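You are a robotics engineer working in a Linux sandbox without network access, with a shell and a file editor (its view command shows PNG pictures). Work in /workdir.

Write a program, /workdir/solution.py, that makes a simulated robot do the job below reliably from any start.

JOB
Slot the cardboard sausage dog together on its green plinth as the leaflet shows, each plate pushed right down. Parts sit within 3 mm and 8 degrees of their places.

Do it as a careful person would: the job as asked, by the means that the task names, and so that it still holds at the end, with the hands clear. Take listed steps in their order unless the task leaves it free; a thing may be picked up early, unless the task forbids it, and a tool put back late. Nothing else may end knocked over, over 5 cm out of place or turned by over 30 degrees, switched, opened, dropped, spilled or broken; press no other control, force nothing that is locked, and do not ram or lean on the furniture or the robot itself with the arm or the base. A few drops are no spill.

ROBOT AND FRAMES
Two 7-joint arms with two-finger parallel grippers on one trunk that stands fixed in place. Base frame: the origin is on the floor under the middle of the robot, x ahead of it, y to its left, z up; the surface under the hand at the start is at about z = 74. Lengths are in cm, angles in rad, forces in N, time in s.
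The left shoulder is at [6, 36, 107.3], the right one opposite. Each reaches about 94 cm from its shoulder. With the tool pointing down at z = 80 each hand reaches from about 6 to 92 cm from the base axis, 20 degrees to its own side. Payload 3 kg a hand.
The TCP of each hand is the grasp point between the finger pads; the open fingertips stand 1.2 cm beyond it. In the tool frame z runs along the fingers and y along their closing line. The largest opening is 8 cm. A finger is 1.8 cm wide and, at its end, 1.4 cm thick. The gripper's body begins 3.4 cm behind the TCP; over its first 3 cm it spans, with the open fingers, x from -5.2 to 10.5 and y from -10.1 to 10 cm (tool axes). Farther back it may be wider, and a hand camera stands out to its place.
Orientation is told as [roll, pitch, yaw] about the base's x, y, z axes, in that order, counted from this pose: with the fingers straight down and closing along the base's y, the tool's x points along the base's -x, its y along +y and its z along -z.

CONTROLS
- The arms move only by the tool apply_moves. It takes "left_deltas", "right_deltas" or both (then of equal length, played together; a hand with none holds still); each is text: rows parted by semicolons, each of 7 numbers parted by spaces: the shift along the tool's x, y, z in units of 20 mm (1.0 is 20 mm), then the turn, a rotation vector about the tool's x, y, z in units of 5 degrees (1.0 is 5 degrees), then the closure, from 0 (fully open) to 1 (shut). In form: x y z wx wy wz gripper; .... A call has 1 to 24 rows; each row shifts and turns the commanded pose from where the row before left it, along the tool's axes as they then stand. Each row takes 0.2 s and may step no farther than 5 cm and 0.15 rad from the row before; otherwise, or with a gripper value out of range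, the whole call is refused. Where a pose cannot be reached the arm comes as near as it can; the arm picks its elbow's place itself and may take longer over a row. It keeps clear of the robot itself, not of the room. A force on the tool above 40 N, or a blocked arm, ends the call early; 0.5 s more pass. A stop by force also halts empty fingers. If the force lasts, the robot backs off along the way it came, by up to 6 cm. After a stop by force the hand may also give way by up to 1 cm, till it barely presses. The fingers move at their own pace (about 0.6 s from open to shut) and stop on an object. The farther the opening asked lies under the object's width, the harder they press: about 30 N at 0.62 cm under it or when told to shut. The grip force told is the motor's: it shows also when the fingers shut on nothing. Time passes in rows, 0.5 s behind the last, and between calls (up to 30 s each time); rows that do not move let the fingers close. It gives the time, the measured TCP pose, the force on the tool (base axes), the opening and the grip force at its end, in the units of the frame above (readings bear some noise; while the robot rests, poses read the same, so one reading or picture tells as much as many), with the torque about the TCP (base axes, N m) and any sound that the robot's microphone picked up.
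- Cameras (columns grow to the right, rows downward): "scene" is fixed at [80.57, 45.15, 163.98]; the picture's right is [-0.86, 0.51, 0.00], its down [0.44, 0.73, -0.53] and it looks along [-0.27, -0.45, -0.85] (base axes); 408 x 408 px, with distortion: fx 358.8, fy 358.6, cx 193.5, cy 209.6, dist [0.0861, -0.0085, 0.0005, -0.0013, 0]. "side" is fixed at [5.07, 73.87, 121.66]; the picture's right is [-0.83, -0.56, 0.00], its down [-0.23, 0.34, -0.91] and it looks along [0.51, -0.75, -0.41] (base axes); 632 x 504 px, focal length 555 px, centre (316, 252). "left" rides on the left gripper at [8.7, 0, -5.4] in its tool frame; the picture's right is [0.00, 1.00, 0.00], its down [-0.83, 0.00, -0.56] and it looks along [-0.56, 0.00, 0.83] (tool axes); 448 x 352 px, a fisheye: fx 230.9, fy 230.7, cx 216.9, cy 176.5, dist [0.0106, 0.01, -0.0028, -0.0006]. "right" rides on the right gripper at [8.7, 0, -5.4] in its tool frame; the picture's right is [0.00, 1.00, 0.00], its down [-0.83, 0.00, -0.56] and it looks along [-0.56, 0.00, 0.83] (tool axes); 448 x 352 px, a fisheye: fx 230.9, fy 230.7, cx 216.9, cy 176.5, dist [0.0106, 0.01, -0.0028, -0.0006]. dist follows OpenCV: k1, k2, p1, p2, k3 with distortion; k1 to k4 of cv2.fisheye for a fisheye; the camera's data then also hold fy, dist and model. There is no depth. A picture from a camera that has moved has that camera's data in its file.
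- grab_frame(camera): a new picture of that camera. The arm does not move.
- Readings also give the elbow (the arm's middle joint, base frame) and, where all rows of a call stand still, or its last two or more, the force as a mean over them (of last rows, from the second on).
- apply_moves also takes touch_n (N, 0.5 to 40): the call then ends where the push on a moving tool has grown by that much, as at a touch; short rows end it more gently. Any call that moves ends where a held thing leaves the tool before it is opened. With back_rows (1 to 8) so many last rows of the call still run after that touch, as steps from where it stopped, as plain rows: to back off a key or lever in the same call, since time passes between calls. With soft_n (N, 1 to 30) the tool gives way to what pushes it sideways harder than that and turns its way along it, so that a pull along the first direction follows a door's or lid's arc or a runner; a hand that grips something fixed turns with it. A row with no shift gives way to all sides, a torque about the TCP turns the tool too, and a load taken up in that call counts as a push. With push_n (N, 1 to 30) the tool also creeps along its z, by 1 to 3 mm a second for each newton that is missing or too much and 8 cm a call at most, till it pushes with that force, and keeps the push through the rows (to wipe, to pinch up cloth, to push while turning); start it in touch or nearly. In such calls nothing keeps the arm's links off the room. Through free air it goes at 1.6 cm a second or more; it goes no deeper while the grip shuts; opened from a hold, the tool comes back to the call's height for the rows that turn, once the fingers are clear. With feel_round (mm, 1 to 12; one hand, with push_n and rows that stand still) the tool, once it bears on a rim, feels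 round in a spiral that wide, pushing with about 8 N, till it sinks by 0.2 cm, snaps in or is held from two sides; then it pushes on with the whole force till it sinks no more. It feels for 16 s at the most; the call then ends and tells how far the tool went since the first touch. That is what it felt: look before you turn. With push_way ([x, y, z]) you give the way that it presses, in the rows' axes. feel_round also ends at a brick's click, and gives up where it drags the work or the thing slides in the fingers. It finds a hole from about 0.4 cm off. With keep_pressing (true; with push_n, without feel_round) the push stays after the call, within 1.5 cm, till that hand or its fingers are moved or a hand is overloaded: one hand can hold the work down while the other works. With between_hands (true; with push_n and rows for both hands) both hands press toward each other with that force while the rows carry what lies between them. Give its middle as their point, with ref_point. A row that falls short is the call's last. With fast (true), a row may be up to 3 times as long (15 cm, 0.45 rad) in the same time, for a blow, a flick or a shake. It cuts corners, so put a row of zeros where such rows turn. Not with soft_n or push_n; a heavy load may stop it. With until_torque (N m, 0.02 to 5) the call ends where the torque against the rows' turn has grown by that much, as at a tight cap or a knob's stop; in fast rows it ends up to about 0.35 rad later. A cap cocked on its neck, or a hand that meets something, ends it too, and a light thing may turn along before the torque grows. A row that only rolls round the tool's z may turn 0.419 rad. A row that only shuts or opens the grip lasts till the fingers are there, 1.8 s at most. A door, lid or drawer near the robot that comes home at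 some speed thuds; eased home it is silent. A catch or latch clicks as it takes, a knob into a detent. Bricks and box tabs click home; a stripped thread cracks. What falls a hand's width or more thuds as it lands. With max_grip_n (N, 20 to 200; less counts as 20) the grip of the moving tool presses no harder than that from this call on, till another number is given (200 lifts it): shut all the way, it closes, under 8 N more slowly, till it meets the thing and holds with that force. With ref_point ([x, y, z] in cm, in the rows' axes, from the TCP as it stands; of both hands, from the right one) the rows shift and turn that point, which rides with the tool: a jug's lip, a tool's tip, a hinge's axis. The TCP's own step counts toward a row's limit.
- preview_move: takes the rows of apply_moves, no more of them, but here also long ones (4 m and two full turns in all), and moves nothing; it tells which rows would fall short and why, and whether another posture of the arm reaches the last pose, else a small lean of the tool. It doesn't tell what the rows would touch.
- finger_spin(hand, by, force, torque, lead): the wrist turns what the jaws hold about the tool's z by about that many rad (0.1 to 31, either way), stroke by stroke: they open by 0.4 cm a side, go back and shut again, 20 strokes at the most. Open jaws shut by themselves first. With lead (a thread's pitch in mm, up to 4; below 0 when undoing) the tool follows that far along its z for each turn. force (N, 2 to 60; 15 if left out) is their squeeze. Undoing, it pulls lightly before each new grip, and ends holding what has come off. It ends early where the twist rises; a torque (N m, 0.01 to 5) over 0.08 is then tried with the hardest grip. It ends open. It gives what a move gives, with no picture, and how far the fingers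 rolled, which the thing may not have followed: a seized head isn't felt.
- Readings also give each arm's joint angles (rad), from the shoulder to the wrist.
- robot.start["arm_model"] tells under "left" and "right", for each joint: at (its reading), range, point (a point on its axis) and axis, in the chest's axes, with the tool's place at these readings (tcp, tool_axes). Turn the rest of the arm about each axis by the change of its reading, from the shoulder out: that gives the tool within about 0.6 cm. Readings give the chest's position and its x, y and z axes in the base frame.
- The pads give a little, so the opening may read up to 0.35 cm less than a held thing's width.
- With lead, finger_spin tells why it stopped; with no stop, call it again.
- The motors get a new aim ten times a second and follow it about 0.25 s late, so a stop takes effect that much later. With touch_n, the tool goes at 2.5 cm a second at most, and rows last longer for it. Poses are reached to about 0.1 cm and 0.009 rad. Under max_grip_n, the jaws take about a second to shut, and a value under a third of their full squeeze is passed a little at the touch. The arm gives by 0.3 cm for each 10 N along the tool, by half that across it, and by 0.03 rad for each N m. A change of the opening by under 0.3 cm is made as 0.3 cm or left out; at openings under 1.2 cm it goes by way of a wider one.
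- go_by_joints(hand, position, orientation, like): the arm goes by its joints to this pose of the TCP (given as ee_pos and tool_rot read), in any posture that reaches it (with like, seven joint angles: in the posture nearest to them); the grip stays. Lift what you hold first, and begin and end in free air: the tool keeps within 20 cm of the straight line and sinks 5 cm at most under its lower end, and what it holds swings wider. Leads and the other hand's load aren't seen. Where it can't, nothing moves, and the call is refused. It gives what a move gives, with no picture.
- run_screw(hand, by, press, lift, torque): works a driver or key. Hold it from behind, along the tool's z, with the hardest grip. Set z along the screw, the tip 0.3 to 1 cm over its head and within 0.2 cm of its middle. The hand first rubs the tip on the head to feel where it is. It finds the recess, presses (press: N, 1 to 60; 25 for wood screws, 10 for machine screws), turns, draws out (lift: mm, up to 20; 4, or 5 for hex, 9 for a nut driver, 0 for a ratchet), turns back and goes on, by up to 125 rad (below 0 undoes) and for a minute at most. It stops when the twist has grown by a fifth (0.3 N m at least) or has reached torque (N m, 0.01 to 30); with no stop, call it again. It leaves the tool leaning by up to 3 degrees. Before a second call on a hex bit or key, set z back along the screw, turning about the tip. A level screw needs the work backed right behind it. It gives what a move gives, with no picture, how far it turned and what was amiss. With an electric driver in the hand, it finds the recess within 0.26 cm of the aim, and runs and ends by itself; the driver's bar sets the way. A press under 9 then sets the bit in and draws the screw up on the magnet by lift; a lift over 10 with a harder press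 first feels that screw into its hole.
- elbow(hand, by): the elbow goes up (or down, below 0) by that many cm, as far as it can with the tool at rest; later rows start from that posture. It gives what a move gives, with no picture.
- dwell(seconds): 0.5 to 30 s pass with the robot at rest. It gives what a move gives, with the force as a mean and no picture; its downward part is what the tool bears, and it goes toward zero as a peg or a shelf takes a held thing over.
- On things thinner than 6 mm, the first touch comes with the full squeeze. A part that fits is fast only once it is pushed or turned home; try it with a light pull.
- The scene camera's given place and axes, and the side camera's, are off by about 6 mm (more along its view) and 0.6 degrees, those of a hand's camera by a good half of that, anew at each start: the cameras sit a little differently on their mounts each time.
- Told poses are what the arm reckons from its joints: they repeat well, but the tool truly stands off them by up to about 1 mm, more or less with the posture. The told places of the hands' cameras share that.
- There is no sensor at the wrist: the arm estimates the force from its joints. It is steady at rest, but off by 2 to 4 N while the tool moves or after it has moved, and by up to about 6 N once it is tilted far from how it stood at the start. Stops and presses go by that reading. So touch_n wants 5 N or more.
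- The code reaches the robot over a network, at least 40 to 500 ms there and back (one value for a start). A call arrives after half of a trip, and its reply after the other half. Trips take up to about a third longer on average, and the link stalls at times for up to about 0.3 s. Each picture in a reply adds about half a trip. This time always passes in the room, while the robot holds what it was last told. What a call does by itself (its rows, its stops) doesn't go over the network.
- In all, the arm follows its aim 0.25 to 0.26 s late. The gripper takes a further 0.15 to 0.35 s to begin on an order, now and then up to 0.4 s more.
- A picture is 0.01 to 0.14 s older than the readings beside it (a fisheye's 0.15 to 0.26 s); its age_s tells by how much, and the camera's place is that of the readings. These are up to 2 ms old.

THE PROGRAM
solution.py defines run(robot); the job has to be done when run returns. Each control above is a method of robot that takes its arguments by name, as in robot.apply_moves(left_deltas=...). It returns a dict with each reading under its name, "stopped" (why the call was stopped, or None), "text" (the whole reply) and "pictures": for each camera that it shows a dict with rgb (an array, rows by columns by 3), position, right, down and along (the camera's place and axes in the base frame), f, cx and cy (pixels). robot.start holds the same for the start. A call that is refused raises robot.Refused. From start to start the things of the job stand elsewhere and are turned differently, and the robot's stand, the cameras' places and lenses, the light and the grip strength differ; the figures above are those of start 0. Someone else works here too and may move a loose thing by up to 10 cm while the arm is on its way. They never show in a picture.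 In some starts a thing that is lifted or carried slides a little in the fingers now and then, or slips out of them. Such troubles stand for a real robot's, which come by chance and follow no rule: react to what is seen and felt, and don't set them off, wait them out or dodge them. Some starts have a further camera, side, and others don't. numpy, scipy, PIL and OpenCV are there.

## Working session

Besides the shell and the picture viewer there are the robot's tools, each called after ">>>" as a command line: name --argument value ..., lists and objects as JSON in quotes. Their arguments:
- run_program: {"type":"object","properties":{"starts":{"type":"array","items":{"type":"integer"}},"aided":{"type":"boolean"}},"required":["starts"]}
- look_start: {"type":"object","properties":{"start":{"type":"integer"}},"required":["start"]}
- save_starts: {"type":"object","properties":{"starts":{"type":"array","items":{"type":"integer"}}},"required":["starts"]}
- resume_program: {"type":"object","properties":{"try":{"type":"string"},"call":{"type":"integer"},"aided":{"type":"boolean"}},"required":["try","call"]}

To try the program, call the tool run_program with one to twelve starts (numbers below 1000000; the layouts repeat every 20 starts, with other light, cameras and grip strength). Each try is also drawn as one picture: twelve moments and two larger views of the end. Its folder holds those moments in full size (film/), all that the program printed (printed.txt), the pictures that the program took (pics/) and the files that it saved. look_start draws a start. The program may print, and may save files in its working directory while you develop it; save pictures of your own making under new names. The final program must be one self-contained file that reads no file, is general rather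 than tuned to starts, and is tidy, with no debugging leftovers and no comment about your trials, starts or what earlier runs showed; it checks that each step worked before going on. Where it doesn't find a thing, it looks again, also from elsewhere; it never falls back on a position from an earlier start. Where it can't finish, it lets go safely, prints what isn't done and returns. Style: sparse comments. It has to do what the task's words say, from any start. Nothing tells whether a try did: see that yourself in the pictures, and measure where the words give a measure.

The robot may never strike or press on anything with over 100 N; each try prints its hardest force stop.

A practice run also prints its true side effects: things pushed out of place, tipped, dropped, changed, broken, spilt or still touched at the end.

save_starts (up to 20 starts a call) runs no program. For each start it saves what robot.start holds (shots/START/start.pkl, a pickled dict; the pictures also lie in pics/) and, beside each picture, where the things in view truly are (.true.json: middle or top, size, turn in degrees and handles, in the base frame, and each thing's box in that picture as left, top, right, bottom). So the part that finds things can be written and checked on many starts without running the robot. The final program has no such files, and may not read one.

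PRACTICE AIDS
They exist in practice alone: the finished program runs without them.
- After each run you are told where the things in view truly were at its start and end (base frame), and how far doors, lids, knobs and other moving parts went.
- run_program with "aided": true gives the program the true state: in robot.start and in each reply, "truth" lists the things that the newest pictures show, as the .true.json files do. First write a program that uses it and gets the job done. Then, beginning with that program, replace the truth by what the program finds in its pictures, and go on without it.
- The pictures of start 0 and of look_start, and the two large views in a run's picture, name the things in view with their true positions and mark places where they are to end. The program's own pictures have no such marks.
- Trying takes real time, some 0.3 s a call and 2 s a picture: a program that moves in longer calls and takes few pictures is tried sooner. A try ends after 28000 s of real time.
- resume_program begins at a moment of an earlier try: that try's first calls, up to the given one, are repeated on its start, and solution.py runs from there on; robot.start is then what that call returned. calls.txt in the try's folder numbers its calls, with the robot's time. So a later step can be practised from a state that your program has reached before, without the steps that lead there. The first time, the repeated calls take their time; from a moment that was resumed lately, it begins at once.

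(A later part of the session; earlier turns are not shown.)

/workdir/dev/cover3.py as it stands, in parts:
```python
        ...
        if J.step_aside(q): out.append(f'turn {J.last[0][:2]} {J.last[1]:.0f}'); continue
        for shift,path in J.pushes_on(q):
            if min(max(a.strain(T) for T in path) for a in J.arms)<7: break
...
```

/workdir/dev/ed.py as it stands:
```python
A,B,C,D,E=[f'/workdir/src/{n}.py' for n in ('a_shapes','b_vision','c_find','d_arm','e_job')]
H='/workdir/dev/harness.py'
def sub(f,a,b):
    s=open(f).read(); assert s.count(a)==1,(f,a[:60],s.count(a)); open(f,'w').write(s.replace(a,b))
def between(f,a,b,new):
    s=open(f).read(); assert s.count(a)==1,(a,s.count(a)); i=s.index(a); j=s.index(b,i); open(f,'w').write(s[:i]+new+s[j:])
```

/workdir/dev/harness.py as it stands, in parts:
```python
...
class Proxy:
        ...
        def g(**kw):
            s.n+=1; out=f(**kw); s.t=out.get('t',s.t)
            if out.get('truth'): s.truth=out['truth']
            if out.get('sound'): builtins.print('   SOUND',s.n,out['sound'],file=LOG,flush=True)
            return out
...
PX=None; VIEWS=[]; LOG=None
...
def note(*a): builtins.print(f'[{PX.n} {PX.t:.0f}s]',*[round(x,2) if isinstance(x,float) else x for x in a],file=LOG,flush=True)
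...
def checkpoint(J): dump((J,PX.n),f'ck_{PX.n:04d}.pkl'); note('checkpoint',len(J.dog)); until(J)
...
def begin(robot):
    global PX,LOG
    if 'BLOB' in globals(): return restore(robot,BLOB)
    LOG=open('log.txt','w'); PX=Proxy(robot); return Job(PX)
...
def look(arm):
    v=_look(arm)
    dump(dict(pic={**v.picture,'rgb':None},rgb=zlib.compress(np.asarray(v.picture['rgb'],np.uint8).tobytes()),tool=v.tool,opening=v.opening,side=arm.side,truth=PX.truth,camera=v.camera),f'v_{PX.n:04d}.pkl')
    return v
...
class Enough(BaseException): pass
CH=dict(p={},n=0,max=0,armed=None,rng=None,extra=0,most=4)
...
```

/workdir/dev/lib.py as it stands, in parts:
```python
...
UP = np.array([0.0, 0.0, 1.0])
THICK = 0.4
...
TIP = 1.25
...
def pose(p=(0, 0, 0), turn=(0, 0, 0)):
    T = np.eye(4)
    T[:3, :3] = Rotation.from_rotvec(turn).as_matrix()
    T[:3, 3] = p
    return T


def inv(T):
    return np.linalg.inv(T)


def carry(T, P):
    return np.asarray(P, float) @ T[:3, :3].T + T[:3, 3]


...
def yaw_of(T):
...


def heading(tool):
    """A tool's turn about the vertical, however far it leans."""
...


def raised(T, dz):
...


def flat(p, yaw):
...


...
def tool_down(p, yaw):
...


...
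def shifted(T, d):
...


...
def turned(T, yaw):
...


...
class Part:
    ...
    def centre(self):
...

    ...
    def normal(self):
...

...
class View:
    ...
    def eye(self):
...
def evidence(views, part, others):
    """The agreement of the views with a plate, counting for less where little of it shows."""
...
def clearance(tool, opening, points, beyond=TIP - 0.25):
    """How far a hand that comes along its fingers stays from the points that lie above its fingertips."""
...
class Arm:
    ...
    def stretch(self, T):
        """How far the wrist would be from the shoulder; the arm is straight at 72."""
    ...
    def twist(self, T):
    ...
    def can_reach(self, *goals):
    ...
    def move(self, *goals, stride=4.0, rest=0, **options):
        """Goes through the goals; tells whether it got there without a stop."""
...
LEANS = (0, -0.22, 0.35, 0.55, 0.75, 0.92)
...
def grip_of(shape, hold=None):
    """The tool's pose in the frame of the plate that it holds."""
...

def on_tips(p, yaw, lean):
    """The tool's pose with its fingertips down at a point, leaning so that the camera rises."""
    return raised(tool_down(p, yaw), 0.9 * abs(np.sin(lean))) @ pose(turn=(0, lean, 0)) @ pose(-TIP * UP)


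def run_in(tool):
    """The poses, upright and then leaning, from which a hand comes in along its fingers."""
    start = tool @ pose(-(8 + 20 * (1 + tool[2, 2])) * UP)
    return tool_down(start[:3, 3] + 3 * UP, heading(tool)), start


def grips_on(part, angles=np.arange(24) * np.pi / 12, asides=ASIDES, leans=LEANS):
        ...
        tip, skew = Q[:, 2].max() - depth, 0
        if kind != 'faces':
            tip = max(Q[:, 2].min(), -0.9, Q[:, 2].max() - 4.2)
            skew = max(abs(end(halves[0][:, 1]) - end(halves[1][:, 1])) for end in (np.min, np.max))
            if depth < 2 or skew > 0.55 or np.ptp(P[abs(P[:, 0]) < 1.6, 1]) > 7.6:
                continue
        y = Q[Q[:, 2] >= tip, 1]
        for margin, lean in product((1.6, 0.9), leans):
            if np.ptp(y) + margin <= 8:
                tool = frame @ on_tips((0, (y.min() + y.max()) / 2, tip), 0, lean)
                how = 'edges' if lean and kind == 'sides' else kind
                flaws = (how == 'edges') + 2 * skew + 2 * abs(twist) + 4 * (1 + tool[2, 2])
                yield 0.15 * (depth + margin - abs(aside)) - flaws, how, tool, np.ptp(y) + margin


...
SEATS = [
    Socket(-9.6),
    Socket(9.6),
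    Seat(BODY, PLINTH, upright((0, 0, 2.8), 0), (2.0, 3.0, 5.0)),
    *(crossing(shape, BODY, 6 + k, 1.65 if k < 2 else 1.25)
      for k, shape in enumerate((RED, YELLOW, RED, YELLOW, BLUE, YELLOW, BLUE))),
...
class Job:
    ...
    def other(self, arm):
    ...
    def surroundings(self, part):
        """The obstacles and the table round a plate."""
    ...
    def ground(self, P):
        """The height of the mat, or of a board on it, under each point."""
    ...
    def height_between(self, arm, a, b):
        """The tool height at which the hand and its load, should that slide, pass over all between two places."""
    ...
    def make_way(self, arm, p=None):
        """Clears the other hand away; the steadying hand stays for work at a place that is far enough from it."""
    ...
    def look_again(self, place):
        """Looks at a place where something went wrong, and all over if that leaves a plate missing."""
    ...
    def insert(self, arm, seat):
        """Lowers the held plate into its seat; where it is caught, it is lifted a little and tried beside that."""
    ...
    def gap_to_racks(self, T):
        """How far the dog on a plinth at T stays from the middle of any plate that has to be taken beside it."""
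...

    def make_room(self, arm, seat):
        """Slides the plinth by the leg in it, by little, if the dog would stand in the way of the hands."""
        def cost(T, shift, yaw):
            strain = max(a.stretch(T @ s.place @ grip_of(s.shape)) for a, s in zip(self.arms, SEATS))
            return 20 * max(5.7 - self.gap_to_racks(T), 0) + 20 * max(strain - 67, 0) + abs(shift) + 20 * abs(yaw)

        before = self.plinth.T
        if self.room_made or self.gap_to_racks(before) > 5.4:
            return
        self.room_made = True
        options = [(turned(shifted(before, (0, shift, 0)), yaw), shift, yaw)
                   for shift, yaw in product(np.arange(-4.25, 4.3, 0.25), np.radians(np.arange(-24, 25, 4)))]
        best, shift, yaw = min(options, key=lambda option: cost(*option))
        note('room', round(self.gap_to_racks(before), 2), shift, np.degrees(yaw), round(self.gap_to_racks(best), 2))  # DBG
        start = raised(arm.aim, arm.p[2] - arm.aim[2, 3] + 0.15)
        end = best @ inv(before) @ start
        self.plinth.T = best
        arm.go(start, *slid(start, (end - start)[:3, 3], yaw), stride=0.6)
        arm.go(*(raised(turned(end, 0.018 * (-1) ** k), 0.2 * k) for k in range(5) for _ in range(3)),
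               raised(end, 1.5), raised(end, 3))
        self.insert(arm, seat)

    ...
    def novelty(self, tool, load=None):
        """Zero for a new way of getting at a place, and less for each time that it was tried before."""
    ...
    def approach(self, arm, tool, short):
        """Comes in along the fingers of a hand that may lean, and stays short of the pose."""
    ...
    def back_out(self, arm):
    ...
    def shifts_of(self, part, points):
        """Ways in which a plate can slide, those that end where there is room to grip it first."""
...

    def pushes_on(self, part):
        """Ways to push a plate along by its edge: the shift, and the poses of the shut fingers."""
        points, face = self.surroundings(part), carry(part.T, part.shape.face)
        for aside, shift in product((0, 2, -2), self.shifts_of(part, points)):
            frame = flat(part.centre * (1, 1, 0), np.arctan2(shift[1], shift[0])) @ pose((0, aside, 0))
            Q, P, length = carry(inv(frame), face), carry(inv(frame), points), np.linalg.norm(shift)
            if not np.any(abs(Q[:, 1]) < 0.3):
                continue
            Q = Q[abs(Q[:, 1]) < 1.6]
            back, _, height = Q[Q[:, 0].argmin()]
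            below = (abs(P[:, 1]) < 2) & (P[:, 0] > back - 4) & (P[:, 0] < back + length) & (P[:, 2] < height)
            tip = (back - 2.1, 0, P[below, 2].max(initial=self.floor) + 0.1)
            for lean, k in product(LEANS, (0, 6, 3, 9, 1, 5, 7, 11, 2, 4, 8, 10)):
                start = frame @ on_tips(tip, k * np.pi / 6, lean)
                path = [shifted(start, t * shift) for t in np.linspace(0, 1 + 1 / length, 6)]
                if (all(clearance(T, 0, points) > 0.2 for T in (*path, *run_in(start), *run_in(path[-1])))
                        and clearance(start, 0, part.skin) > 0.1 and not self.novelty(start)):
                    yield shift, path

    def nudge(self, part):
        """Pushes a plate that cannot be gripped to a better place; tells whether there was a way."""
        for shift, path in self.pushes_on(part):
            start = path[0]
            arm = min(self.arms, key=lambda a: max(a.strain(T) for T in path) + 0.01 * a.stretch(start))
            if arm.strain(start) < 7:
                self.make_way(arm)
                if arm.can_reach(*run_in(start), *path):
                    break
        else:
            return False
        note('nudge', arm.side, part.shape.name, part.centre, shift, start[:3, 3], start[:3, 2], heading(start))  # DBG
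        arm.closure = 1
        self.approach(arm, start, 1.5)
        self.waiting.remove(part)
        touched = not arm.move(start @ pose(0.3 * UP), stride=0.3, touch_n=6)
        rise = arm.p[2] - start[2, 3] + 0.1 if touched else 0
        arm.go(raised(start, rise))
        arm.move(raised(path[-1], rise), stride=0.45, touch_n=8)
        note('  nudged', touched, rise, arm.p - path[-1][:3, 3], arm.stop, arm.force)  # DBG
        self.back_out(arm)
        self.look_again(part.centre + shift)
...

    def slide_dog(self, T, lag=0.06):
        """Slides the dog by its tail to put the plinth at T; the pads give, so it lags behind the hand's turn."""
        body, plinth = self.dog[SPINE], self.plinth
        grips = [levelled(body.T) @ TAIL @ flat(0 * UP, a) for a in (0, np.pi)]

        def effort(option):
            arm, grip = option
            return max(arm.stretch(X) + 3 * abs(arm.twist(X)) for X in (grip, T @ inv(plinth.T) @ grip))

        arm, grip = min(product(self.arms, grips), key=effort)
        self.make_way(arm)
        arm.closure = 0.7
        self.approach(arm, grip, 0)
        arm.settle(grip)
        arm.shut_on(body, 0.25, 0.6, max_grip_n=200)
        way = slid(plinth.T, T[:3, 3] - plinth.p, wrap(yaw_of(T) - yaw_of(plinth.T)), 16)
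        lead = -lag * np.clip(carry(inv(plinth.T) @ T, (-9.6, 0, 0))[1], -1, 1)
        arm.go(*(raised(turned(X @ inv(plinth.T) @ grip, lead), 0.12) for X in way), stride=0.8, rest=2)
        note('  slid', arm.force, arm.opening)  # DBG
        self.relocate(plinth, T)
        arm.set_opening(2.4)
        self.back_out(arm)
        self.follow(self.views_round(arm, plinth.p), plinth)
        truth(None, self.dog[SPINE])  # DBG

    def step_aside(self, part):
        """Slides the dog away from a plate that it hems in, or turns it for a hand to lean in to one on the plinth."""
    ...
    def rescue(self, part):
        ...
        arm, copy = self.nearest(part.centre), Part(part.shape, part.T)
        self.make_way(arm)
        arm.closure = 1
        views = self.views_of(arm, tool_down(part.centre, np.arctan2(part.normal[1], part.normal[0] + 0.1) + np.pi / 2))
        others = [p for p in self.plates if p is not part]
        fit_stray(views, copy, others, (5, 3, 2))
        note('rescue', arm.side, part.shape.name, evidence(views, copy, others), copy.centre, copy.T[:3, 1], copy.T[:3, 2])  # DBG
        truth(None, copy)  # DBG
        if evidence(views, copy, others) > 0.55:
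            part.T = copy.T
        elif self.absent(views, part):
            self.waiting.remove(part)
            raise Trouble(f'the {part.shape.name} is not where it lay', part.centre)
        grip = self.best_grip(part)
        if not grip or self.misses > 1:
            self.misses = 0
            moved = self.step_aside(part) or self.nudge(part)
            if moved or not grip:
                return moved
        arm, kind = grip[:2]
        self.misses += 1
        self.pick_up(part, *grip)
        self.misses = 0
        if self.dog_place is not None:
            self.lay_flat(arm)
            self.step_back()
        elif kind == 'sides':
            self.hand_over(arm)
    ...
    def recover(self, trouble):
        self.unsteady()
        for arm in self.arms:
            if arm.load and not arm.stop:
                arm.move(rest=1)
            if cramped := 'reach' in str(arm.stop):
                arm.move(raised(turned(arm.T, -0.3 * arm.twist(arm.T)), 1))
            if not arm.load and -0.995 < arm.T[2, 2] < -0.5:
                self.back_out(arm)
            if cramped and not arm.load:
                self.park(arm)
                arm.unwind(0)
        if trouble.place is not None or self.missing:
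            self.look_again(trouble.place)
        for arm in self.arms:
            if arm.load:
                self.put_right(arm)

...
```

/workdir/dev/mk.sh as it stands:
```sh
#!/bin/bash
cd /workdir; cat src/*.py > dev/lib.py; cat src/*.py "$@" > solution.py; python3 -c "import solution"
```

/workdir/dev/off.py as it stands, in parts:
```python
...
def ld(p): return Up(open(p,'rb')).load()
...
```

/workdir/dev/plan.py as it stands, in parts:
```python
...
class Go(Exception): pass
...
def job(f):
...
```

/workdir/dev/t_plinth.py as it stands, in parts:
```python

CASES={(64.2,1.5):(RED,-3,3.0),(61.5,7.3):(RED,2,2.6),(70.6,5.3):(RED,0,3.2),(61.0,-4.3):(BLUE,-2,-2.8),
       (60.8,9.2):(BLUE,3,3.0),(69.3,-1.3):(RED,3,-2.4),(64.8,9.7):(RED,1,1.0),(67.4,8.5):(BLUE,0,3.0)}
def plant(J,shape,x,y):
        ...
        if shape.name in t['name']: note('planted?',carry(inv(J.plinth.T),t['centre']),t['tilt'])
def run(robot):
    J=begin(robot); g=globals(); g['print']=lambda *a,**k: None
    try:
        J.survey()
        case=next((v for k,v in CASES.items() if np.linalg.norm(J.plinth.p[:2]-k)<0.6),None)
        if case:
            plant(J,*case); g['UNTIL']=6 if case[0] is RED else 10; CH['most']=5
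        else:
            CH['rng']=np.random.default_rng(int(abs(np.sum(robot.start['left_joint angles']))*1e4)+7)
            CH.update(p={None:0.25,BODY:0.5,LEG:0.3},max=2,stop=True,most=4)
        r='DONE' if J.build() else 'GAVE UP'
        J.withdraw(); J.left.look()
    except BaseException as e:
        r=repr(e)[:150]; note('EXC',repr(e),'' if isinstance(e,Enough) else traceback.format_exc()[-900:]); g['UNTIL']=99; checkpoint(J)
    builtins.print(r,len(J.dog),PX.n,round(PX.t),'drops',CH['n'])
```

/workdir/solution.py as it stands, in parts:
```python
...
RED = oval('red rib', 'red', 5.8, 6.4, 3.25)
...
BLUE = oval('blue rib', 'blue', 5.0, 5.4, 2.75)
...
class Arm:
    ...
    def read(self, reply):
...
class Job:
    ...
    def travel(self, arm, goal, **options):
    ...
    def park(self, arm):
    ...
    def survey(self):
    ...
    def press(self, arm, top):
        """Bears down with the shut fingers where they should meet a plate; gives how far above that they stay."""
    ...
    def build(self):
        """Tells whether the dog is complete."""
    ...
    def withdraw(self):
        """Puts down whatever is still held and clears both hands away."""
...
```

```bash
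cd /workdir; for k in 400 405 407 410 412 414; do echo == $k; grep  "grip \|down \|SETBACK\|nudge\|step aside\|rescue\|planted" runs/044_start$k/log.txt | tail -22 | cut -c1-200; done
```

```text
== 400
[715 1855s] rescue left red rib 0.84 [61.86  4.93 76.18] [-0.02 -1.   -0.01] [-0.   -0.01  1.  ]
[717 1882s] nudge right red rib [61.86  4.93 76.18] [0.  1.5 0. ] [59.   -0.65 77.59] [ 0.69  0.4  -0.61] 3.67
[722 1897s]   nudged False 0 [ 0.13 -0.01 -0.1 ] None [1.1 0.3 2. ]
[739 1944s] rescue left red rib 0.85 [61.82  4.93 76.25] [-0.02 -1.   -0.01] [ 0.    0.01 -1.  ]
[740 1944s] nudge left red rib [61.82  4.93 76.25] [-0.39  1.45  0.  ] [62.5  -0.93 77.59] [ 0.56  0.56 -0.61] 3.93
[745 1971s]   nudged False 0 [-0.11 -0.08  0.13] None [-0.4  1.8  4.4]
[760 2006s] rescue left red rib 0.88 [61.79  5.8  76.17] [-0.01 -1.   -0.01] [-0.    0.01 -1.  ]
[761 2006s] nudge left red rib [61.79  5.8  76.17] [-1.06  1.06  0.  ] [63.4  -0.05 77.59] [ 0.56  0.56 -0.61] 3.93
[766 2041s]   nudged False 0 [ 0.04 -0.07  0.09] None [ 1.7  1.8 -0.9]
[781 2077s] rescue left red rib 0.86 [61.67  6.14 76.27] [-0.02 -1.   -0.01] [-0.    0.01 -1.  ]
[782 2077s] nudge left red rib [61.67  6.14 76.27] [0.39 1.45 0.  ] [59.59  0.3  77.59] [ 0.56  0.56 -0.61] 3.93
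[787 2104s]   nudged False 0 [-0.04 -0.08  0.06] None [0.6 2.1 0.9]
[803 2140s] rescue left red rib 0.85 [61.85  6.44 76.1 ] [-0.05 -1.    0.01] [-0.01 -0.   -1.  ]
[804 2140s] nudge left red rib [61.85  6.44 76.1 ] [-1.06 -1.06  0.  ] [66.21 10.8  77.64] [-0.48 -0.48 -0.73] 0.79
[809 2165s]   nudged False 0 [ 0.04 -0.05  0.09] None [-1.4 -0.2 -1.2]
[824 2202s] rescue left red rib 0.85 [61.72  6.38 76.19] [-0.02 -1.   -0.01] [-0.01  0.01 -1.  ]
[825 2202s] nudge left red rib [61.72  6.38 76.19] [-0.39 -1.45  0.  ] [65.49 11.47 77.65] [-0.37 -0.37 -0.85] 0.79
[830 2235s]   nudged False 0 [ 0.04 -0.1   0.13] None [-0.4  1.  -0.5]
[845 2271s] rescue left red rib 0.86 [61.64  6.38 76.29] [-0.01 -1.   -0.03] [ 0.    0.03 -1.  ]
[846 2271s] nudge left red rib [61.64  6.38 76.29] [-1.06 -1.06  0.  ] [67.29  9.2  77.64] [-0.48 -0.48 -0.73] 0.79
[851 2305s]   nudged False 0 [ 0.12 -0.03  0.08] None [ 1.7  0.4 -0.2]
[862 2327s] SETBACK no red rib is to be had None
== 405
[350 727s] rescue left red rib 0.78 [64.83 17.27 76.07] [ 0.75 -0.66  0.01] [ 0.01 -0.01 -1.  ]
[351 727s] nudge left red rib [64.83 17.27 76.07] [0.  1.5 0. ] [64.33 11.11 77.49] [ 0.4   0.69 -0.61] 4.19
[356 752s]   nudged False 0 [0.14 0.03 0.14] None [ 1.4 -1.6 -2.5]
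[372 789s] rescue left red rib 0.82 [64.83 17.46 76.28] [ 0.77 -0.63 -0.06] [-0.01  0.08 -1.  ]
[373 789s] nudge left red rib [64.83 17.46 76.28] [-0.  -1.5  0. ] [67.26 23.26 77.55] [-0.34 -0.59 -0.73] 1.05
[378 819s]   nudged False 0 [-0.06 -0.08  0.15] None [-0.8 -2.   1. ]
[394 857s] rescue left red rib 0.76 [64.84 17.49 76.11] [ 0.74 -0.67  0.  ] [-0.   -0.01 -1.  ]
[395 857s] nudge left red rib [64.84 17.49 76.11] [ 1.06 -1.06  0.  ] [63.21 23.16 77.55] [-0.48 -0.48 -0.73] 0.79
[400 888s]   nudged False 0 [-0.04 -0.06  0.18] None [-1.1 -1.8  1.9]
[416 926s] rescue left red rib 0.85 [65.02 17.16 76.12] [ 0.74 -0.67  0.  ] [ 0.  0. -1.]
[417 926s] nudge left red rib [65.02 17.16 76.12] [1.45 0.39 0.  ] [59.69 14.97 77.55] [ 0.18  0.66 -0.73] 4.45
[422 949s]   nudged False 0 [ 0.01 -0.21  0.18] None [-1.7 -1.7  2. ]
[438 984s] rescue left red rib 0.84 [65.59 17.29 76.15] [ 0.74 -0.67  0.  ] [ 0.01  0.01 -1.  ]
[439 984s] nudge left red rib [65.59 17.29 76.15] [0.75 1.3  0.  ] [62.57 12.06 77.49] [ 0.4   0.69 -0.61] 4.19
[444 1008s]   nudged False 0 [-0.   -0.07  0.17] None [-0.6 -1.9 -2.6]
[460 1044s] rescue left red rib 0.83 [65.64 17.3  76.11] [ 0.72 -0.7   0.  ] [-0.  0.  1.]
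[461 1044s] nudge left red rib [65.64 17.3  76.11] [-0.75 -1.3   0.  ] [68.6  22.42 77.55] [-0.34 -0.59 -0.73] 1.05
[466 1069s]   nudged False 0 [ 0.02 -0.04  0.21] None [-0.1 -2.3  0.2]
[482 1108s] rescue left red rib 0.84 [65.57 17.31 76.2 ] [ 0.74 -0.67  0.  ] [-0.01 -0.    1.  ]
[483 1108s] nudge left red rib [65.57 17.31 76.2 ] [-1.5  2.6  0. ] [65.98 10.87 77.49] [ 0.4   0.69 -0.61] 4.19
[488 1140s]   nudged False 0 [ 0.13 -0.05  0.16] None [ 1.3 -2.  -2.2]
[499 1160s] SETBACK no red rib is to be had None
== 407
[542 1102s] nudge left blue rib [57.77 14.38 76.31] [0.75 1.3  0.  ] [52.92 10.84 77.56] [ 0.59  0.34 -0.73] 3.67
[547 1137s]   nudged False 0 [-0.    0.05 -0.05] None [-0.8  1.  -1. ]
[563 1172s] rescue left blue rib 0.87 [57.73 14.38 76.25] [-0.24 -0.97  0.02] [-0.01 -0.01 -1.  ]
[564 1172s] nudge left blue rib [57.73 14.38 76.25] [0. 3. 0.] [54.87  9.34 77.72] [ 0.69  0.4  -0.61] 3.67
[569 1209s]   nudged False 0 [-0.09 -0.12 -0.08] None [ 0.  -1.9  2.1]
[584 1243s] rescue left blue rib 0.66 [57.87 14.68 76.17] [-0.17 -0.98 -0.06] [-0.09 -0.04  1.  ]
[585 1243s] nudge left blue rib [57.87 14.68 76.17] [-1.3  -0.75  0.  ] [61.71 19.21 77.56] [-0.59 -0.34 -0.73] 0.52
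[590 1280s]   nudged False 0 [0.05 0.06 0.21] None [ 0.6 -1.8  0.3]
[605 1314s] rescue left blue rib 0.58 [57.56 14.7  76.15] [-0.34 -0.94  0.03] [-0.19  0.04 -0.98]
[606 1314s] nudge left blue rib [57.56 14.7  76.15] [1.5 0.  0. ] [52.16 12.27 77.56] [ 0.59  0.34 -0.73] 3.67
[611 1348s]   nudged False 0 [ 0.03 -0.06 -0.06] None [-5.4  2.7  7.5]
[622 1368s] SETBACK no blue rib is to be had None
[626 1382s] rescue left blue rib 0.64 [57.77 14.69 76.24] [-0.21 -0.98 -0.03] [-0.03 -0.03  1.  ]
[627 1382s] nudge left blue rib [57.77 14.69 76.24] [-1.5  0.   0. ] [63.13 17.12 77.56] [-0.59 -0.34 -0.73] 0.52
[632 1423s]   nudged False 0 [ 0.03 -0.12  0.05] None [ 0.5 -0.2  0.7]
[647 1457s] rescue left blue rib 0.66 [57.79 14.64 76.29] [-0.21 -0.98 -0.05] [-0.05 -0.04  1.  ]
[648 1457s] nudge left blue rib [57.79 14.64 76.29] [-1.3   0.75  0.  ] [63.48 14.51 77.56] [-0.59 -0.34 -0.73] 0.52
[653 1498s]   nudged False 0 [-0.04  0.11 -0.03] None [-0.3 -2.4 -0.9]
[668 1534s] rescue left blue rib 0.71 [57.74 14.66 76.19] [-0.25 -0.97 -0.02] [-0.07  0.04 -1.  ]
[668 1534s] SETBACK no blue rib is to be had None
[672 1569s] rescue left blue rib 0.69 [57.74 14.67 76.09] [-0.26 -0.96 -0.01] [-0.1   0.04 -0.99]
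[672 1569s] SETBACK no blue rib is to be had None
== 410
[349 714s]   nudged False 0 [-0.03 -0.1   0.02] None [ 1.4 -0.8  1.5]
[365 748s] rescue left red rib 0.85 [63.86  9.93 76.22] [ 0.92 -0.38  0.  ] [-0.01 -0.01  1.  ]
[366 748s] nudge left red rib [63.86  9.93 76.22] [-1.5 -2.6  0. ] [66.87 15.14 77.56] [-0.4  -0.69 -0.61] 1.05
[371 771s]   nudged False 0 [ 0.12 -0.01  0.17] None [-0.8  1.6  3.4]
[386 806s] rescue left red rib 0.93 [63.17  8.72 76.39] [ 0.93 -0.36 -0.01] [ 0.01  0.04 -1.  ]
[387 806s]   grip left red rib edges [61.84  6.85 77.54] [ 0.47  0.64 -0.61] 4.08 7.31 [-0. -3.  0.]
[393 820s]   down 0.3 None
[396 826s] SETBACK the fingers missed the red rib [60.19  9.88 76.41]
[412 861s] rescue left red rib 0.92 [64.41 10.47 76.24] [ 0.99 -0.16  0.  ] [-0.   -0.02  1.  ]
[413 861s]   grip left red rib edges [65.24 12.61 77.51] [-0.33 -0.72 -0.61] 1.15 7.11 [1.5 2.6 0. ]
[420 875s]   down 0.15 None
[423 882s] SETBACK the fingers missed the red rib [61.25 10.99 76.24]
[438 918s] rescue left red rib 0.98 [63.23  9.24 76.34] [ 0.96 -0.28 -0.01] [-0.01 -0.04  1.  ]
[439 918s] nudge left red rib [63.23  9.24 76.34] [-1.3  -0.75  0.  ] [68.31 12.75 77.56] [-0.4  -0.69 -0.61] 1.05
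[444 942s]   nudged False 0 [-0.02  0.05  0.01] None [0.6 0.3 0.4]
[459 977s] rescue left red rib 0.89 [63.06  9.07 76.32] [ 0.96 -0.29  0.01] [ 0.03  0.05 -1.  ]
[460 977s] nudge left red rib [63.06  9.07 76.32] [-0.75 -1.3   0.  ] [66.08 14.3  77.56] [-0.4  -0.69 -0.61] 1.05
[465 1000s]   nudged False 0 [-0.05  0.01 -0.01] None [-1.2  0.6 -0.1]
[480 1035s] rescue left red rib 0.89 [62.98  8.91 76.31] [ 0.96 -0.29  0.01] [-0.02 -0.05  1.  ]
[481 1035s]   grip left red rib edges [61.81  6.94 77.46] [ 0.42  0.68 -0.61] 4.16 7.31 [-1.5 -2.6  0. ]
[489 1050s]   down 0.16 None
[492 1056s] SETBACK the fingers missed the red rib [59.92  9.83 76.29]
== 412
[312 616s]   nudged False 0 [-0.34 -0.63  0.15] stopped in row 9 (left hand): the force on the tool changed by as much as was asked; the commanded pose now lies on the row's line, as far along as the 
[328 651s] rescue left red rib 0.88 [62.74 15.78 76.27] [ 0.62 -0.78 -0.01] [-0.01  0.01 -1.  ]
[329 651s] nudge left red rib [62.74 15.78 76.27] [-0.  -1.5  0. ] [63.24 21.99 77.58] [-0.4  -0.69 -0.61] 1.05
[334 674s]   nudged False 0 [ 0.07 -0.08  0.04] None [-0.9  2.   2.1]
[350 711s] rescue left red rib 0.88 [62.79 15.41 76.13] [ 0.63 -0.78 -0.  ] [-0. -0. -1.]
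[351 711s] nudge left red rib [62.79 15.41 76.13] [-1.3  -0.75  0.  ] [67.6  18.77 77.58] [-0.4  -0.69 -0.61] 1.05
[356 734s]   nudged False 0 [ 0.03 -0.04  0.04] None [1.9 1.1 2.2]
[372 771s] rescue left red rib 0.89 [62.39 15.12 76.17] [ 0.63 -0.78 -0.01] [ 0.    0.01 -1.  ]
[373 771s]   grip left red rib edges [60.94 13.33 77.42] [ 0.47  0.65 -0.61] 4.09 7.11 [-0. -5.  0.]
[381 787s]   down 0.09 None
[384 793s] SETBACK the fingers missed the red rib [60.36 17.6  76.18]
[400 828s] rescue left red rib 0.88 [62.85 16.75 76.3 ] [ 0.57 -0.82 -0.01] [-0.03 -0.   -1.  ]
[401 828s] nudge left red rib [62.85 16.75 76.3 ] [0.75 1.3  0.  ] [59.75 11.38 77.58] [ 0.4   0.69 -0.61] 4.19
[406 850s]   nudged False 0 [-0.01  0.01 -0.04] None [ 1.8 -0.6  2.8]
[422 884s] rescue left red rib 0.9 [62.9  16.82 76.19] [ 0.57 -0.82 -0.  ] [0.02 0.   1.  ]
[423 884s]   grip left red rib edges [63.87 18.9  77.42] [-0.34 -0.72 -0.61] 1.13 7.88 [4.33 2.5  0.  ]
[429 899s]   down 0.1 None
[432 906s] SETBACK the fingers missed the red rib [61.07 19.45 76.21]
[447 942s] rescue left red rib 0.82 [61.63 14.9  76.26] [-0.12 -0.99  0.  ] [ 0.01 -0.    1.  ]
[448 942s]   grip left red rib edges [60.11 12.47 77.57] [ 0.41  0.54 -0.73] 4.07 6.99 [-2.5  -4.33  0.  ]
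[454 954s]   down 0.1 None
[457 960s] SETBACK the fingers missed the red rib [62.01 18.08 76.26]
== 414
[53 86s] planted? [-0.03  2.98  0.14] 90
[53 86s] planted? [ 24.51 -11.66   1.64] 0
[264 454s] SETBACK no blue rib is to be had None
[299 532s] rescue left blue rib 0.0 [70.49  7.67 77.04] [-0.37 -0.4  -0.84] [-0.17 -0.86  0.48]
[299 532s] SETBACK no blue rib is to be had None
[303 542s] rescue left blue rib 0.0 [70.49  7.67 77.04] [-0.37 -0.4  -0.84] [-0.17 -0.86  0.48]
[303 542s] SETBACK no blue rib is to be had None
[307 551s] rescue left blue rib 0.0 [70.49  7.67 77.04] [-0.37 -0.4  -0.84] [-0.17 -0.86  0.48]
[307 551s] SETBACK no blue rib is to be had None
[311 561s] rescue left blue rib 0.0 [70.49  7.67 77.04] [-0.37 -0.4  -0.84] [-0.17 -0.86  0.48]
[311 561s] SETBACK no blue rib is to be had None
[315 571s] rescue left blue rib 0.0 [70.49  7.67 77.04] [-0.37 -0.4  -0.84] [-0.17 -0.86  0.48]
[315 571s] SETBACK no blue rib is to be had None
```

```bash
cd /workdir; grep -h -o "the arm wo[^)']*" runs/*/log.txt runs/*/printed.txt runs/*/calls.txt | cut -c1-140 | sort | uniq -c | sort -rn | head; tail -12 runs/044_start406/calls.txt | cut -c1-300; python3 - <<'E'
import sys; sys.path.insert(0,'/workdir/dev')
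from off import *
for r,ns in (('406',(268,269,271,275)),('404',(330,331,333))):
  for n in ns:
    J,_=ld(f'runs/044_start{r}/ck_{n:04d}.pkl'); a=J.left
    print(r,n,a.p,a.T[:3,2],'stretch %.1f twist %.2f'%(a.stretch(a.T),a.twist(a.T)),a.joints,J.right.p,a.stop)
E
```

```text
      5 the arm woul None
      2 the arm would meet the other arm; short by 0.8 cm and 0.035 rad; another posture of th
      1 the arm would meet the other arm; short by 3.7 cm and 0.105 rad; no clear posture reac
      1 the arm would meet the other arm; short by 3.6 cm and 0.105 rad; no clear posture reac
      1 the arm would meet the other arm; short by 3.6 cm and 0.07 rad; no clear posture 
      1 the arm would meet the other arm; short by 3.6 cm and 0.017 rad; another posture 
      1 the arm would meet the other arm; short by 3.4 cm and 0.14 rad; no clear posture reach
      1 the arm would meet the other arm; short by 3.4 cm and 0.122 rad; no clear posture reac
      1 the arm would meet the other arm; short by 3.4 cm and 0.017 rad; another posture 
      1 the arm would meet the other arm; short by 2.3 cm and 0.122 rad; another posture of th
264 490.1 s apply_moves
265 490.9 s apply_moves
266 495.2 s apply_moves
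267 496.9 s apply_moves
268 497.9 s apply_moves
269 500.6 s apply_moves
270 501.5 s apply_moves
271 502.4 s apply_moves
272 503.2 s apply_moves
273 504.1 s apply_moves
274 504.9 s apply_moves
275 505.8 s apply_moves
406 268 [54.41 -7.29 79.75] [ 0.511  0.449 -0.732] stretch 57.2 twist -0.69 [ 1.271  0.829 -0.45   1.747 -0.604  0.792 -1.016] [ 49.95 -34.03  96.71] None
406 269 [ 47.55 -13.22  89.73] [ 0.48   0.416 -0.773] stretch 57.2 twist -0.57 [ 1.358  0.62  -0.387  1.751 -0.546  1.007 -1.058] [ 49.95 -34.03  96.71] left hand out of reach, approached as far as the arm can: row 10 (row 10: the arm would meet the other arm; short by 0.3 cm and 0.07 rad)
406 271 [ 47.58 -13.25  89.78] [ 0.48   0.416 -0.773] stretch 57.2 twist -0.57 [ 1.358  0.62  -0.387  1.749 -0.546  1.011 -1.058] [ 49.95 -34.03  96.71] left hand out of reach, approached as far as the arm can: row 1 (row 1: the arm would meet the other arm; short by 1.3 cm and 0.0 rad)
406 275 [ 47.61 -13.23  89.78] [ 0.48   0.416 -0.773] stretch 57.2 twist -0.57 [ 1.358  0.62  -0.387  1.749 -0.546  1.009 -1.058] [ 49.95 -34.03  96.71] left hand out of reach, approached as far as the arm can: row 1 (row 1: the arm would meet the other arm; short by 1.4 cm and 0.0 rad)
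404 330 [56.02  2.74 79.11] [ 0.405  0.684 -0.607] stretch 56.2 twist -0.47 [ 0.49   0.826  0.379  1.731 -1.197  1.367 -0.56 ] [ 50.08 -33.99  96.58] None
404 331 [51.13 -5.41 86.34] [ 0.407  0.682 -0.607] stretch 58.7 twist -0.34 [ 0.609  0.773  0.45   1.628 -1.077  1.545 -0.607] [ 50.08 -33.99  96.58] left hand out of reach, approached as far as the arm can: row 9 (row 9: the arm would meet the other arm; short by 1.1 cm and 0.0 rad)
404 333 [51.14 -5.4  86.33] [ 0.407  0.682 -0.607] stretch 58.7 twist -0.34 [ 0.609  0.773  0.45   1.628 -1.077  1.545 -0.607] [ 50.08 -33.99  96.58] left hand out of reach, approached as far as the arm can: row 1 (row 1: the arm would meet the other arm; short by 1.4 cm and 0.0 rad)
```

```bash
cd /workdir; cp -r src dev/src_044; PYTHONPATH=dev python3 - <<'E'
from ed import *
between(E,'def on_tips','def run_in','''def on_tips(p, yaw, lean):
    """The tool's pose with the lowest part of its fingertips at a point, leaning so that the camera rises."""
    tips = pose((np.clip(lean, 0, 0.62), 0, -0.9 * abs(np.sin(lean))), (0, lean, 0))
    return tool_down(p, yaw) @ tips @ pose(-TIP * UP)


''')
sub(E,"            if np.ptp(y) + margin <= 8:\n","            if np.ptp(y) + margin <= 8 and (lean < 0.3 or skew < 0.35):\n")
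between(E,'    def make_room','        start = raised(arm.aim, arm.p[2] - arm.aim[2, 3] + 0.15)','''    def make_room(self, arm, seat):
        """Slides the plinth by the leg in it, by little, if the dog would stand in the way of the hands."""
        def cost(T, shift, yaw):
            strain = max(a.stretch(T @ s.place @ grip_of(s.shape)) for a, s in zip(self.arms, SEATS))
            faults = max(5.7 - self.gap_to_racks(T), 0) + max(strain - 67, 0) + 0.5 * max(abs(shift) - 4.25, 0)
            return 20 * faults + abs(shift) + 20 * abs(yaw)

        before = self.plinth.T
        ahead = carry(inv(self.mat), self.plinth.p)[0]
        back = np.clip(ahead, 3, 7) - ahead  # to between the holder and the leaflet
        if self.room_made or (self.gap_to_racks(before) > 5.4 and abs(back) < 1):
            return
        self.room_made = True
        options = [(turned(shifted(before, (back, shift, 0)), yaw), shift, yaw)
                   for shift, yaw in product(np.arange(-11, 11.1, 0.25), np.radians(np.arange(-24, 25, 4)))]
        best, shift, yaw = min(options, key=lambda option: cost(*option))
        note('room', round(self.gap_to_racks(before), 2), back, shift, np.degrees(yaw), round(self.gap_to_racks(best), 2))  # DBG
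''')
between(E,'    def pushes_on','    def slide_dog','''    def pushes_on(self, part):
        """Ways to move a plate with the shut fingers: the shift, their poses and whether they drag it by its face."""
        points, face = self.surroundings(part), carry(part.T, part.shape.face)
        for aside, shift in product((0, 2, -2), self.shifts_of(part, points)):
            frame = flat(part.centre * (1, 1, 0), np.arctan2(shift[1], shift[0])) @ pose((0, aside, 0))
            Q, P, length = carry(inv(frame), face), carry(inv(frame), points), np.linalg.norm(shift)
            if not np.any(abs(Q[:, 1]) < 0.3):
                continue
            Q = Q[abs(Q[:, 1]) < 1.6]
            back, _, height = Q[Q[:, 0].argmin()]
            below = (abs(P[:, 1]) < 2) & (P[:, 0] > back - 4) & (P[:, 0] < back + length) & (P[:, 2] < height)
            tips = [(back - 2.1, 0, P[below, 2].max(initial=self.floor) + 0.1)]
            if part.normal[2] > 0.98 and not aside:
                spots = [(k * Q[:, 0].max(), 0, part.centre[2] + THICK / 2 + 0.1) for k in (0, 0.35, 0.7)]
                tips += [p for p in spots if p[2] - self.ground(carry(frame, [p]))[0] < 1]
            for tip, lean, k in product(tips, LEANS, (0, 6, 3, 9, 1, 5, 7, 11, 2, 4, 8, 10)):
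                start, drags = frame @ on_tips(tip, k * np.pi / 6, lean), tip is not tips[0]
                path = [shifted(start, t * shift) for t in np.linspace(0, 1 + (not drags) / length, 6)]
                if (all(clearance(T, 0, points) > 0.2 for T in (*path, *run_in(start), *run_in(path[-1])))
                        and clearance(start, 0, part.skin) > 0.1 and not self.novelty(start)):
                    yield shift, path, drags

    def nudge(self, part):
        """Moves a plate that cannot be gripped to a better place; tells whether there was a way."""
        for shift, path, drags in self.pushes_on(part):
            start = path[0]
            arm = min(self.arms, key=lambda a: max(a.strain(T) for T in path) + 0.01 * a.stretch(start))
            if arm.strain(start) < 7:
                self.make_way(arm)
                if arm.can_reach(*run_in(start), *path, *run_in(path[-1])[::-1]):
                    break
        else:
            return False
        note('nudge', arm.side, part.shape.name, 'drag' * drags, part.centre, shift, start[:3, 3], start[:3, 2], heading(start))  # DBG
        arm.closure = 1
        self.approach(arm, start, 1.5)
        self.waiting.remove(part)
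        touched = not arm.move(raised(start, 0.3), raised(start, -0.6), stride=0.3, touch_n=6)
        rise = arm.p[2] - start[2, 3] + (-0.05 if drags else 0.1) if touched else 0
        arm.go(raised(start, rise))
        arm.move(raised(path[-1], rise), stride=0.45, touch_n=12 if drags else 8)
        note('  nudged', touched, rise, arm.p - path[-1][:3, 3], arm.stop, arm.force)  # DBG
        self.back_out(arm)
        self.look_again(part.centre + shift)
        return True

''')
sub(E,'''            if cramped := 'reach' in str(arm.stop):
                arm.move(raised(turned(arm.T, -0.3 * arm.twist(arm.T)), 1))
            if not arm.load and -0.995 < arm.T[2, 2] < -0.5:
''','''            if 'other arm' in str(arm.stop):
                self.other(arm).move(shifted(self.other(arm).aim, (0, -4 * arm.sign, 4)))
            if cramped := 'reach' in str(arm.stop):
                arm.move(raised(turned(arm.T, -0.3 * arm.twist(arm.T)), 1))
            if not arm.load and -0.995 < arm.T[2, 2] < -0.5 and arm.p[2] < self.height_between(arm, arm.p, arm.p):
''')
sub(E,'''        if evidence(views, copy, others) > 0.55:
            part.T = copy.T
''','''        if confirmed := evidence(views, copy, others) > 0.55:
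            part.T = copy.T
''')
sub(E,'''            moved = self.step_aside(part) or self.nudge(part)
            if moved or not grip:
                return moved
''','''            if self.step_aside(part) or self.nudge(part):
                return True
        if not grip:
            if not confirmed:
                self.waiting.remove(part)
            return False
''')
E
dev/mk.sh; cat > /tmp/q2.py <<'E'
import sys; sys.path.insert(0,'/workdir/dev')
from plan import *
seen=set()
class A:
    p=np.zeros(3); aim=np.eye(4)
    def go(s,*a,**k): raise Go()
rng=np.random.default_rng(0)
for r in sorted(glob.glob('runs/0[234]*')):
    k=int(r.split('start')[1])%20
    cks=sorted(glob.glob(r+'/ck_*'))
    if k in seen or not cks or int(cks[0][-8:-4])>45: continue
    try: J=job(cks[0])
    except Exception as e: continue
    if len(J.waiting)<16 or J.mat is None: continue
    seen.add(k)
    old=[l.strip() for l in open(r+'/log.txt') if ' room ' in l]
    print(k,old,end=' new: '); t=time.time()
    J.room_made=False; T=J.plinth.T
    try: J.make_room(A(),SEATS[0]); print()
    except Go: pass
    for _ in range(1):
        a=rng.uniform(0,6.28); d=np.array([np.cos(a),np.sin(a),0])*rng.uniform(6,10)
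        P=carry(inv(J.mat),T[:3,3]+d); P[0]=np.clip(P[0],-2,13); P[1]=np.clip(P[1],-7.5,7.5)
        J.plinth.T=flat(carry(J.mat,P),yaw_of(T)); J.room_made=False; print('      moved to',P[:2],end=' ')
        try: J.make_room(A(),SEATS[0]); print()
        except Go: pass
print(time.time()-t)
E
python3 /tmp/q2.py
```

```text
1 [] new: room 4.86 0.0 -1.0 0.0 5.85
      moved to [ 1.04 -7.5 ] room 1.68 1.9593202979596498 4.0 0.0 5.78
10 [] new: room 4.04 0.0 1.75 0.0 5.79
      moved to [12.6  -4.75] room 5.22 -5.596607141896612 0.25 0.0 5.82
11 [] new: room 3.43 0.0 -2.5 0.0 5.93
      moved to [ 6.21 -7.5 ] room 2.08 0.0 3.75 0.0 5.81
15 [] new: room 4.96 0.0 -0.75 0.0 5.71
      moved to [-1.54 -7.5 ] room 1.73 4.5356126824698535 4.0 0.0 5.76
2 [] new: room 4.84 0.0 -1.0 0.0 5.84
      moved to [-2.   -5.18] room 3.86 4.999999999999993 1.5 0.0 5.77
3 [] new: room 4.83 0.0 -1.0 0.0 5.83
      moved to [ 7.88 -7.46] room 1.5 -0.879788328424219 4.25 0.0 5.77
4 [] new: room 0.14 0.0 -4.0 -16.0 5.89
      moved to [ 8.45 -1.58] room 4.85 -1.449280976628856 -1.0 0.0 5.88
6 [] new: 
      moved to [ 4.54 -7.5 ] room 4.97 0.0 0.75 0.0 5.72
7 [] new: room 4.9 0.0 -1.0 0.0 5.9
      moved to [11.08 -7.5 ] room 2.05 -4.078976884824009 4.25 0.0 5.85
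8 [] new: room 4.87 0.0 -1.0 0.0 5.87
      moved to [2.85 5.25] room -2.32 0.14621932918485925 -6.25 24.000000000000004 5.73
9 [] new: room 4.85 0.0 -1.0 0.0 5.85
      moved to [11.74 -1.14] room 3.81 -4.7427992479638945 -2.0 0.0 5.79
0 ['[50 76s] room 4.87 -1.0 0.0 5.87'] new: room 4.81 0.0 -1.0 0.0 5.81
      moved to [ 1.15 -7.5 ] room 1.65 1.8462905998148287 4.25 0.0 5.89
12 ['[48 81s] room 4.34 -1.5 0.0 5.84'] new: room 4.4 0.0 -1.5 0.0 5.9
      moved to [-1.78 -6.12] room 3.29 4.7816015129474465 2.75 0.0 5.89
14 ['[50 79s] room 2.58 -3.25 0.0 5.83'] new: room 2.57 0.0 -3.25 0.0 5.82
      moved to [13.   -0.12] room 2.94 -6.0 -3.0 0.0 5.86
16 ['[48 75s] room 4.85 -1.0 0.0 5.85'] new: room 4.87 0.0 -1.0 0.0 5.87
      moved to [ 1.55 -7.5 ] room 1.69 1.4527959470915164 4.25 0.0 5.86
5 ['[49 79s] room 4.98 -0.75 0.0 5.73'] new: room 4.93 0.0 -1.0 0.0 5.93
      moved to [ 2.45 -7.5 ] room 1.67 0.5503914768686542 4.25 0.0 5.91
13 ['[130 245s] room 0.75 -3.75 8.0 5.75'] new: room 0.76 0.0 -3.75 8.0 5.76
      moved to [11.39  7.5 ] room -3.19 -4.386132793370699 -8.0 4.0 5.68
17 ['[96 177s] room 4.92 -1.0 0.0 5.92'] new: room 4.94 0.0 -0.75 0.0 5.69
      moved to [-1.67 -3.16] room 5.92 4.670579809761591 0.0 0.0 6.06
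18 ['[50 83s] room 2.5 -3.25 0.0 5.74'] new: room 2.57 0.0 -3.25 0.0 5.81
      moved to [-2.    1.64] room 1.98 5.0 -4.0 0.0 5.84
19 ['[50 78s] room 4.88 -1.0 0.0 5.87'] new: room 5.01 0.0 -0.75 0.0 5.76
      moved to [12.31 -4.77] room 4.31 -5.313468490441622 1.75 0.0 5.88
0.7670669555664062
```

```bash
cd /workdir; sed -i 's/for shift,path in J.pushes_on(q):/for shift,path,drags in J.pushes_on(q):/; s/out.append(f.nudge->/out.append(f'"'"'{"drag" if drags else "nudge"}->/' dev/cover3.py; grep -n "drag" dev/cover3.py; nproc; (timeout 100 python3 dev/cover3.py 1 > /tmp/c1.txt 2>&1 & timeout 100 python3 dev/cover3.py 2 > /tmp/c2.txt 2>&1; wait); cat /tmp/c1.txt /tmp/c2.txt; for k in 400 404 405 406 407 410 412 414; do grep -h "planted" runs/044_start$k/log.txt | head -1; done
```

```text
23:        for shift,path,drags in J.pushes_on(q):
26:        q.T=shifted(q.T,shift); out.append(f'{"drag" if drags else "nudge"}->{carry(inv(J.plinth.T),q.centre)[:2]}')
2
304 7 x 61 yaw -116 [-3.63  1.41] turn [ 0. -0.] 60 drag->[-3.42  4.4 ] GRIP left 0.75 strain 0.9 27s
308 4 x 66 yaw -93 [1.8  1.13] turn [-3.  9.] 60 drag->[1.57 6.13] GRIP left 0.00 strain 0.0 17s
[52 85s] planted? [-26.67  -1.74   2.29] 0
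[54 88s] planted? [-20.93  -4.61   2.2 ] 0
[50 86s] planted? [-26.62  -1.82   2.21] 0
[52 86s] planted? [-1.94 -2.72  0.2 ] 90
[51 83s] planted? [ 22.51 -16.59   1.74] 0
[52 80s] planted? [-27.9  -12.67   2.24] 0
[52 80s] planted? [-25.53   4.     2.3 ] 0
[53 86s] planted? [-0.03  2.98  0.14] 90
```

```bash
cd /workdir; python3 - <<'E'
s=open('dev/t_plinth.py').read()
i=s.index('def run(robot)')
s=s[:i].replace("(61.0,-4.3):(BLUE,-2,-2.8)","(61.0,-4.3):(RED,-2,-2.8)").replace("(60.8,9.2):(BLUE,3,3.0),","").replace(",(67.4,8.5):(BLUE,0,3.0)","")+'''
MOVES={(60.8,9.2):(12.5,6.5),(67.4,8.5):(-1.0,-6.5),(71.3,11.9):(11,-5)}
def shove(J,x,y):
    p=J.plinth.p; goal=carry(J.mat,(x,y,0)); d=(goal-p)*(1,1,0); arm=J.left; arm.closure=1
    top=tool_down(p+TIP*UP,0); J.travel(arm,raised(top,3)); J.press(arm,top)
    start=raised(arm.aim,-0.05); arm.move(start,shifted(start,d),stride=0.6); arm.go(raised(arm.aim,12)); J.park(arm); arm.look()
    for t in PX.truth:
        if 'plinth' in t['name']: note('shoved',carry(inv(J.mat),t['centre']),t['yaw'])
_look2=Arm.look
def look2(arm):
    if PX.t>globals().get('LIMIT',1e9): globals()['LIMIT']=1e9; raise Enough('time')
    return _look2(arm)
Arm.look=look2
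def run(robot):
    J=begin(robot); g=globals(); g['print']=lambda *a,**k: None
    try:
        try: J.survey()
        except Trouble as e: note('first survey',e)
        near=lambda table: J.mat is not None and next((v for k,v in table.items() if np.linalg.norm(J.plinth.p[:2]-k)<0.7),None)
        if case:=near(CASES):
            plant(J,*case); g['UNTIL']=6; CH['most']=4; g['LIMIT']=900
        elif case:=near(MOVES):
            shove(J,*case); g['UNTIL']=5; g['LIMIT']=600
            if case[0]!=11: J=Job(PX); J.left.read(robot.dwell(seconds=0.5)); J.right.read(robot.dwell(seconds=0.5)); J.left.aim,J.right.aim=J.left.T,J.right.T
        r='DONE' if J.build() else 'GAVE UP'
        J.withdraw(); J.left.look()
    except BaseException as e:
        r=repr(e)[:150]; note('EXC',repr(e),'' if isinstance(e,Enough) else traceback.format_exc()[-900:]); g['UNTIL']=99; checkpoint(J)
    builtins.print(r,len(J.dog),PX.n,round(PX.t),'drops',CH['n'])
'''
open('dev/t_p2.py','w').write(s)
E
python3 - <<'E'
import sys; sys.path.insert(0,'/workdir/dev')
from plan import *
for r in ['044_start400','044_start404','044_start405','044_start406','044_start407','044_start410','044_start412','044_start414','040_start318']:
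    d=ld(f'runs/{r}/v_0002.pkl'); print(r,[t['centre'] for t in d['truth'] if 'plinth' in t['name']])
E
grep -n "def dwell\|dwell" -r runs/0*/solution.py | head -2; dev/mk.sh dev/harness.py dev/t_p2.py; python3 -m pyflakes solution.py | head
```

```text
044_start400 [[64.2, 1.5, 75.3]]
044_start404 [[61.5, 7.3, 75.3]]
044_start405 [[70.6, 5.3, 75.3]]
044_start406 [[61.0, -4.3, 75.3]]
044_start407 [[60.8, 9.2, 75.3]]
044_start410 [[69.3, -1.3, 75.3]]
044_start412 [[64.8, 9.7, 75.3]]
044_start414 [[67.4, 8.5, 75.3]]
040_start318 [[71.2, 11.9, 75.3]]
runs/003_start0/solution.py:41:        A.camgo(c,R); r=robot.dwell(seconds=0.5); A.take(r); r=A.look()
runs/005_start0/solution.py:63:            A.take(robot.dwell(seconds=3)); print('dwell',err(A,p,R),A.f)
python3.13: No module named pyflakes
```

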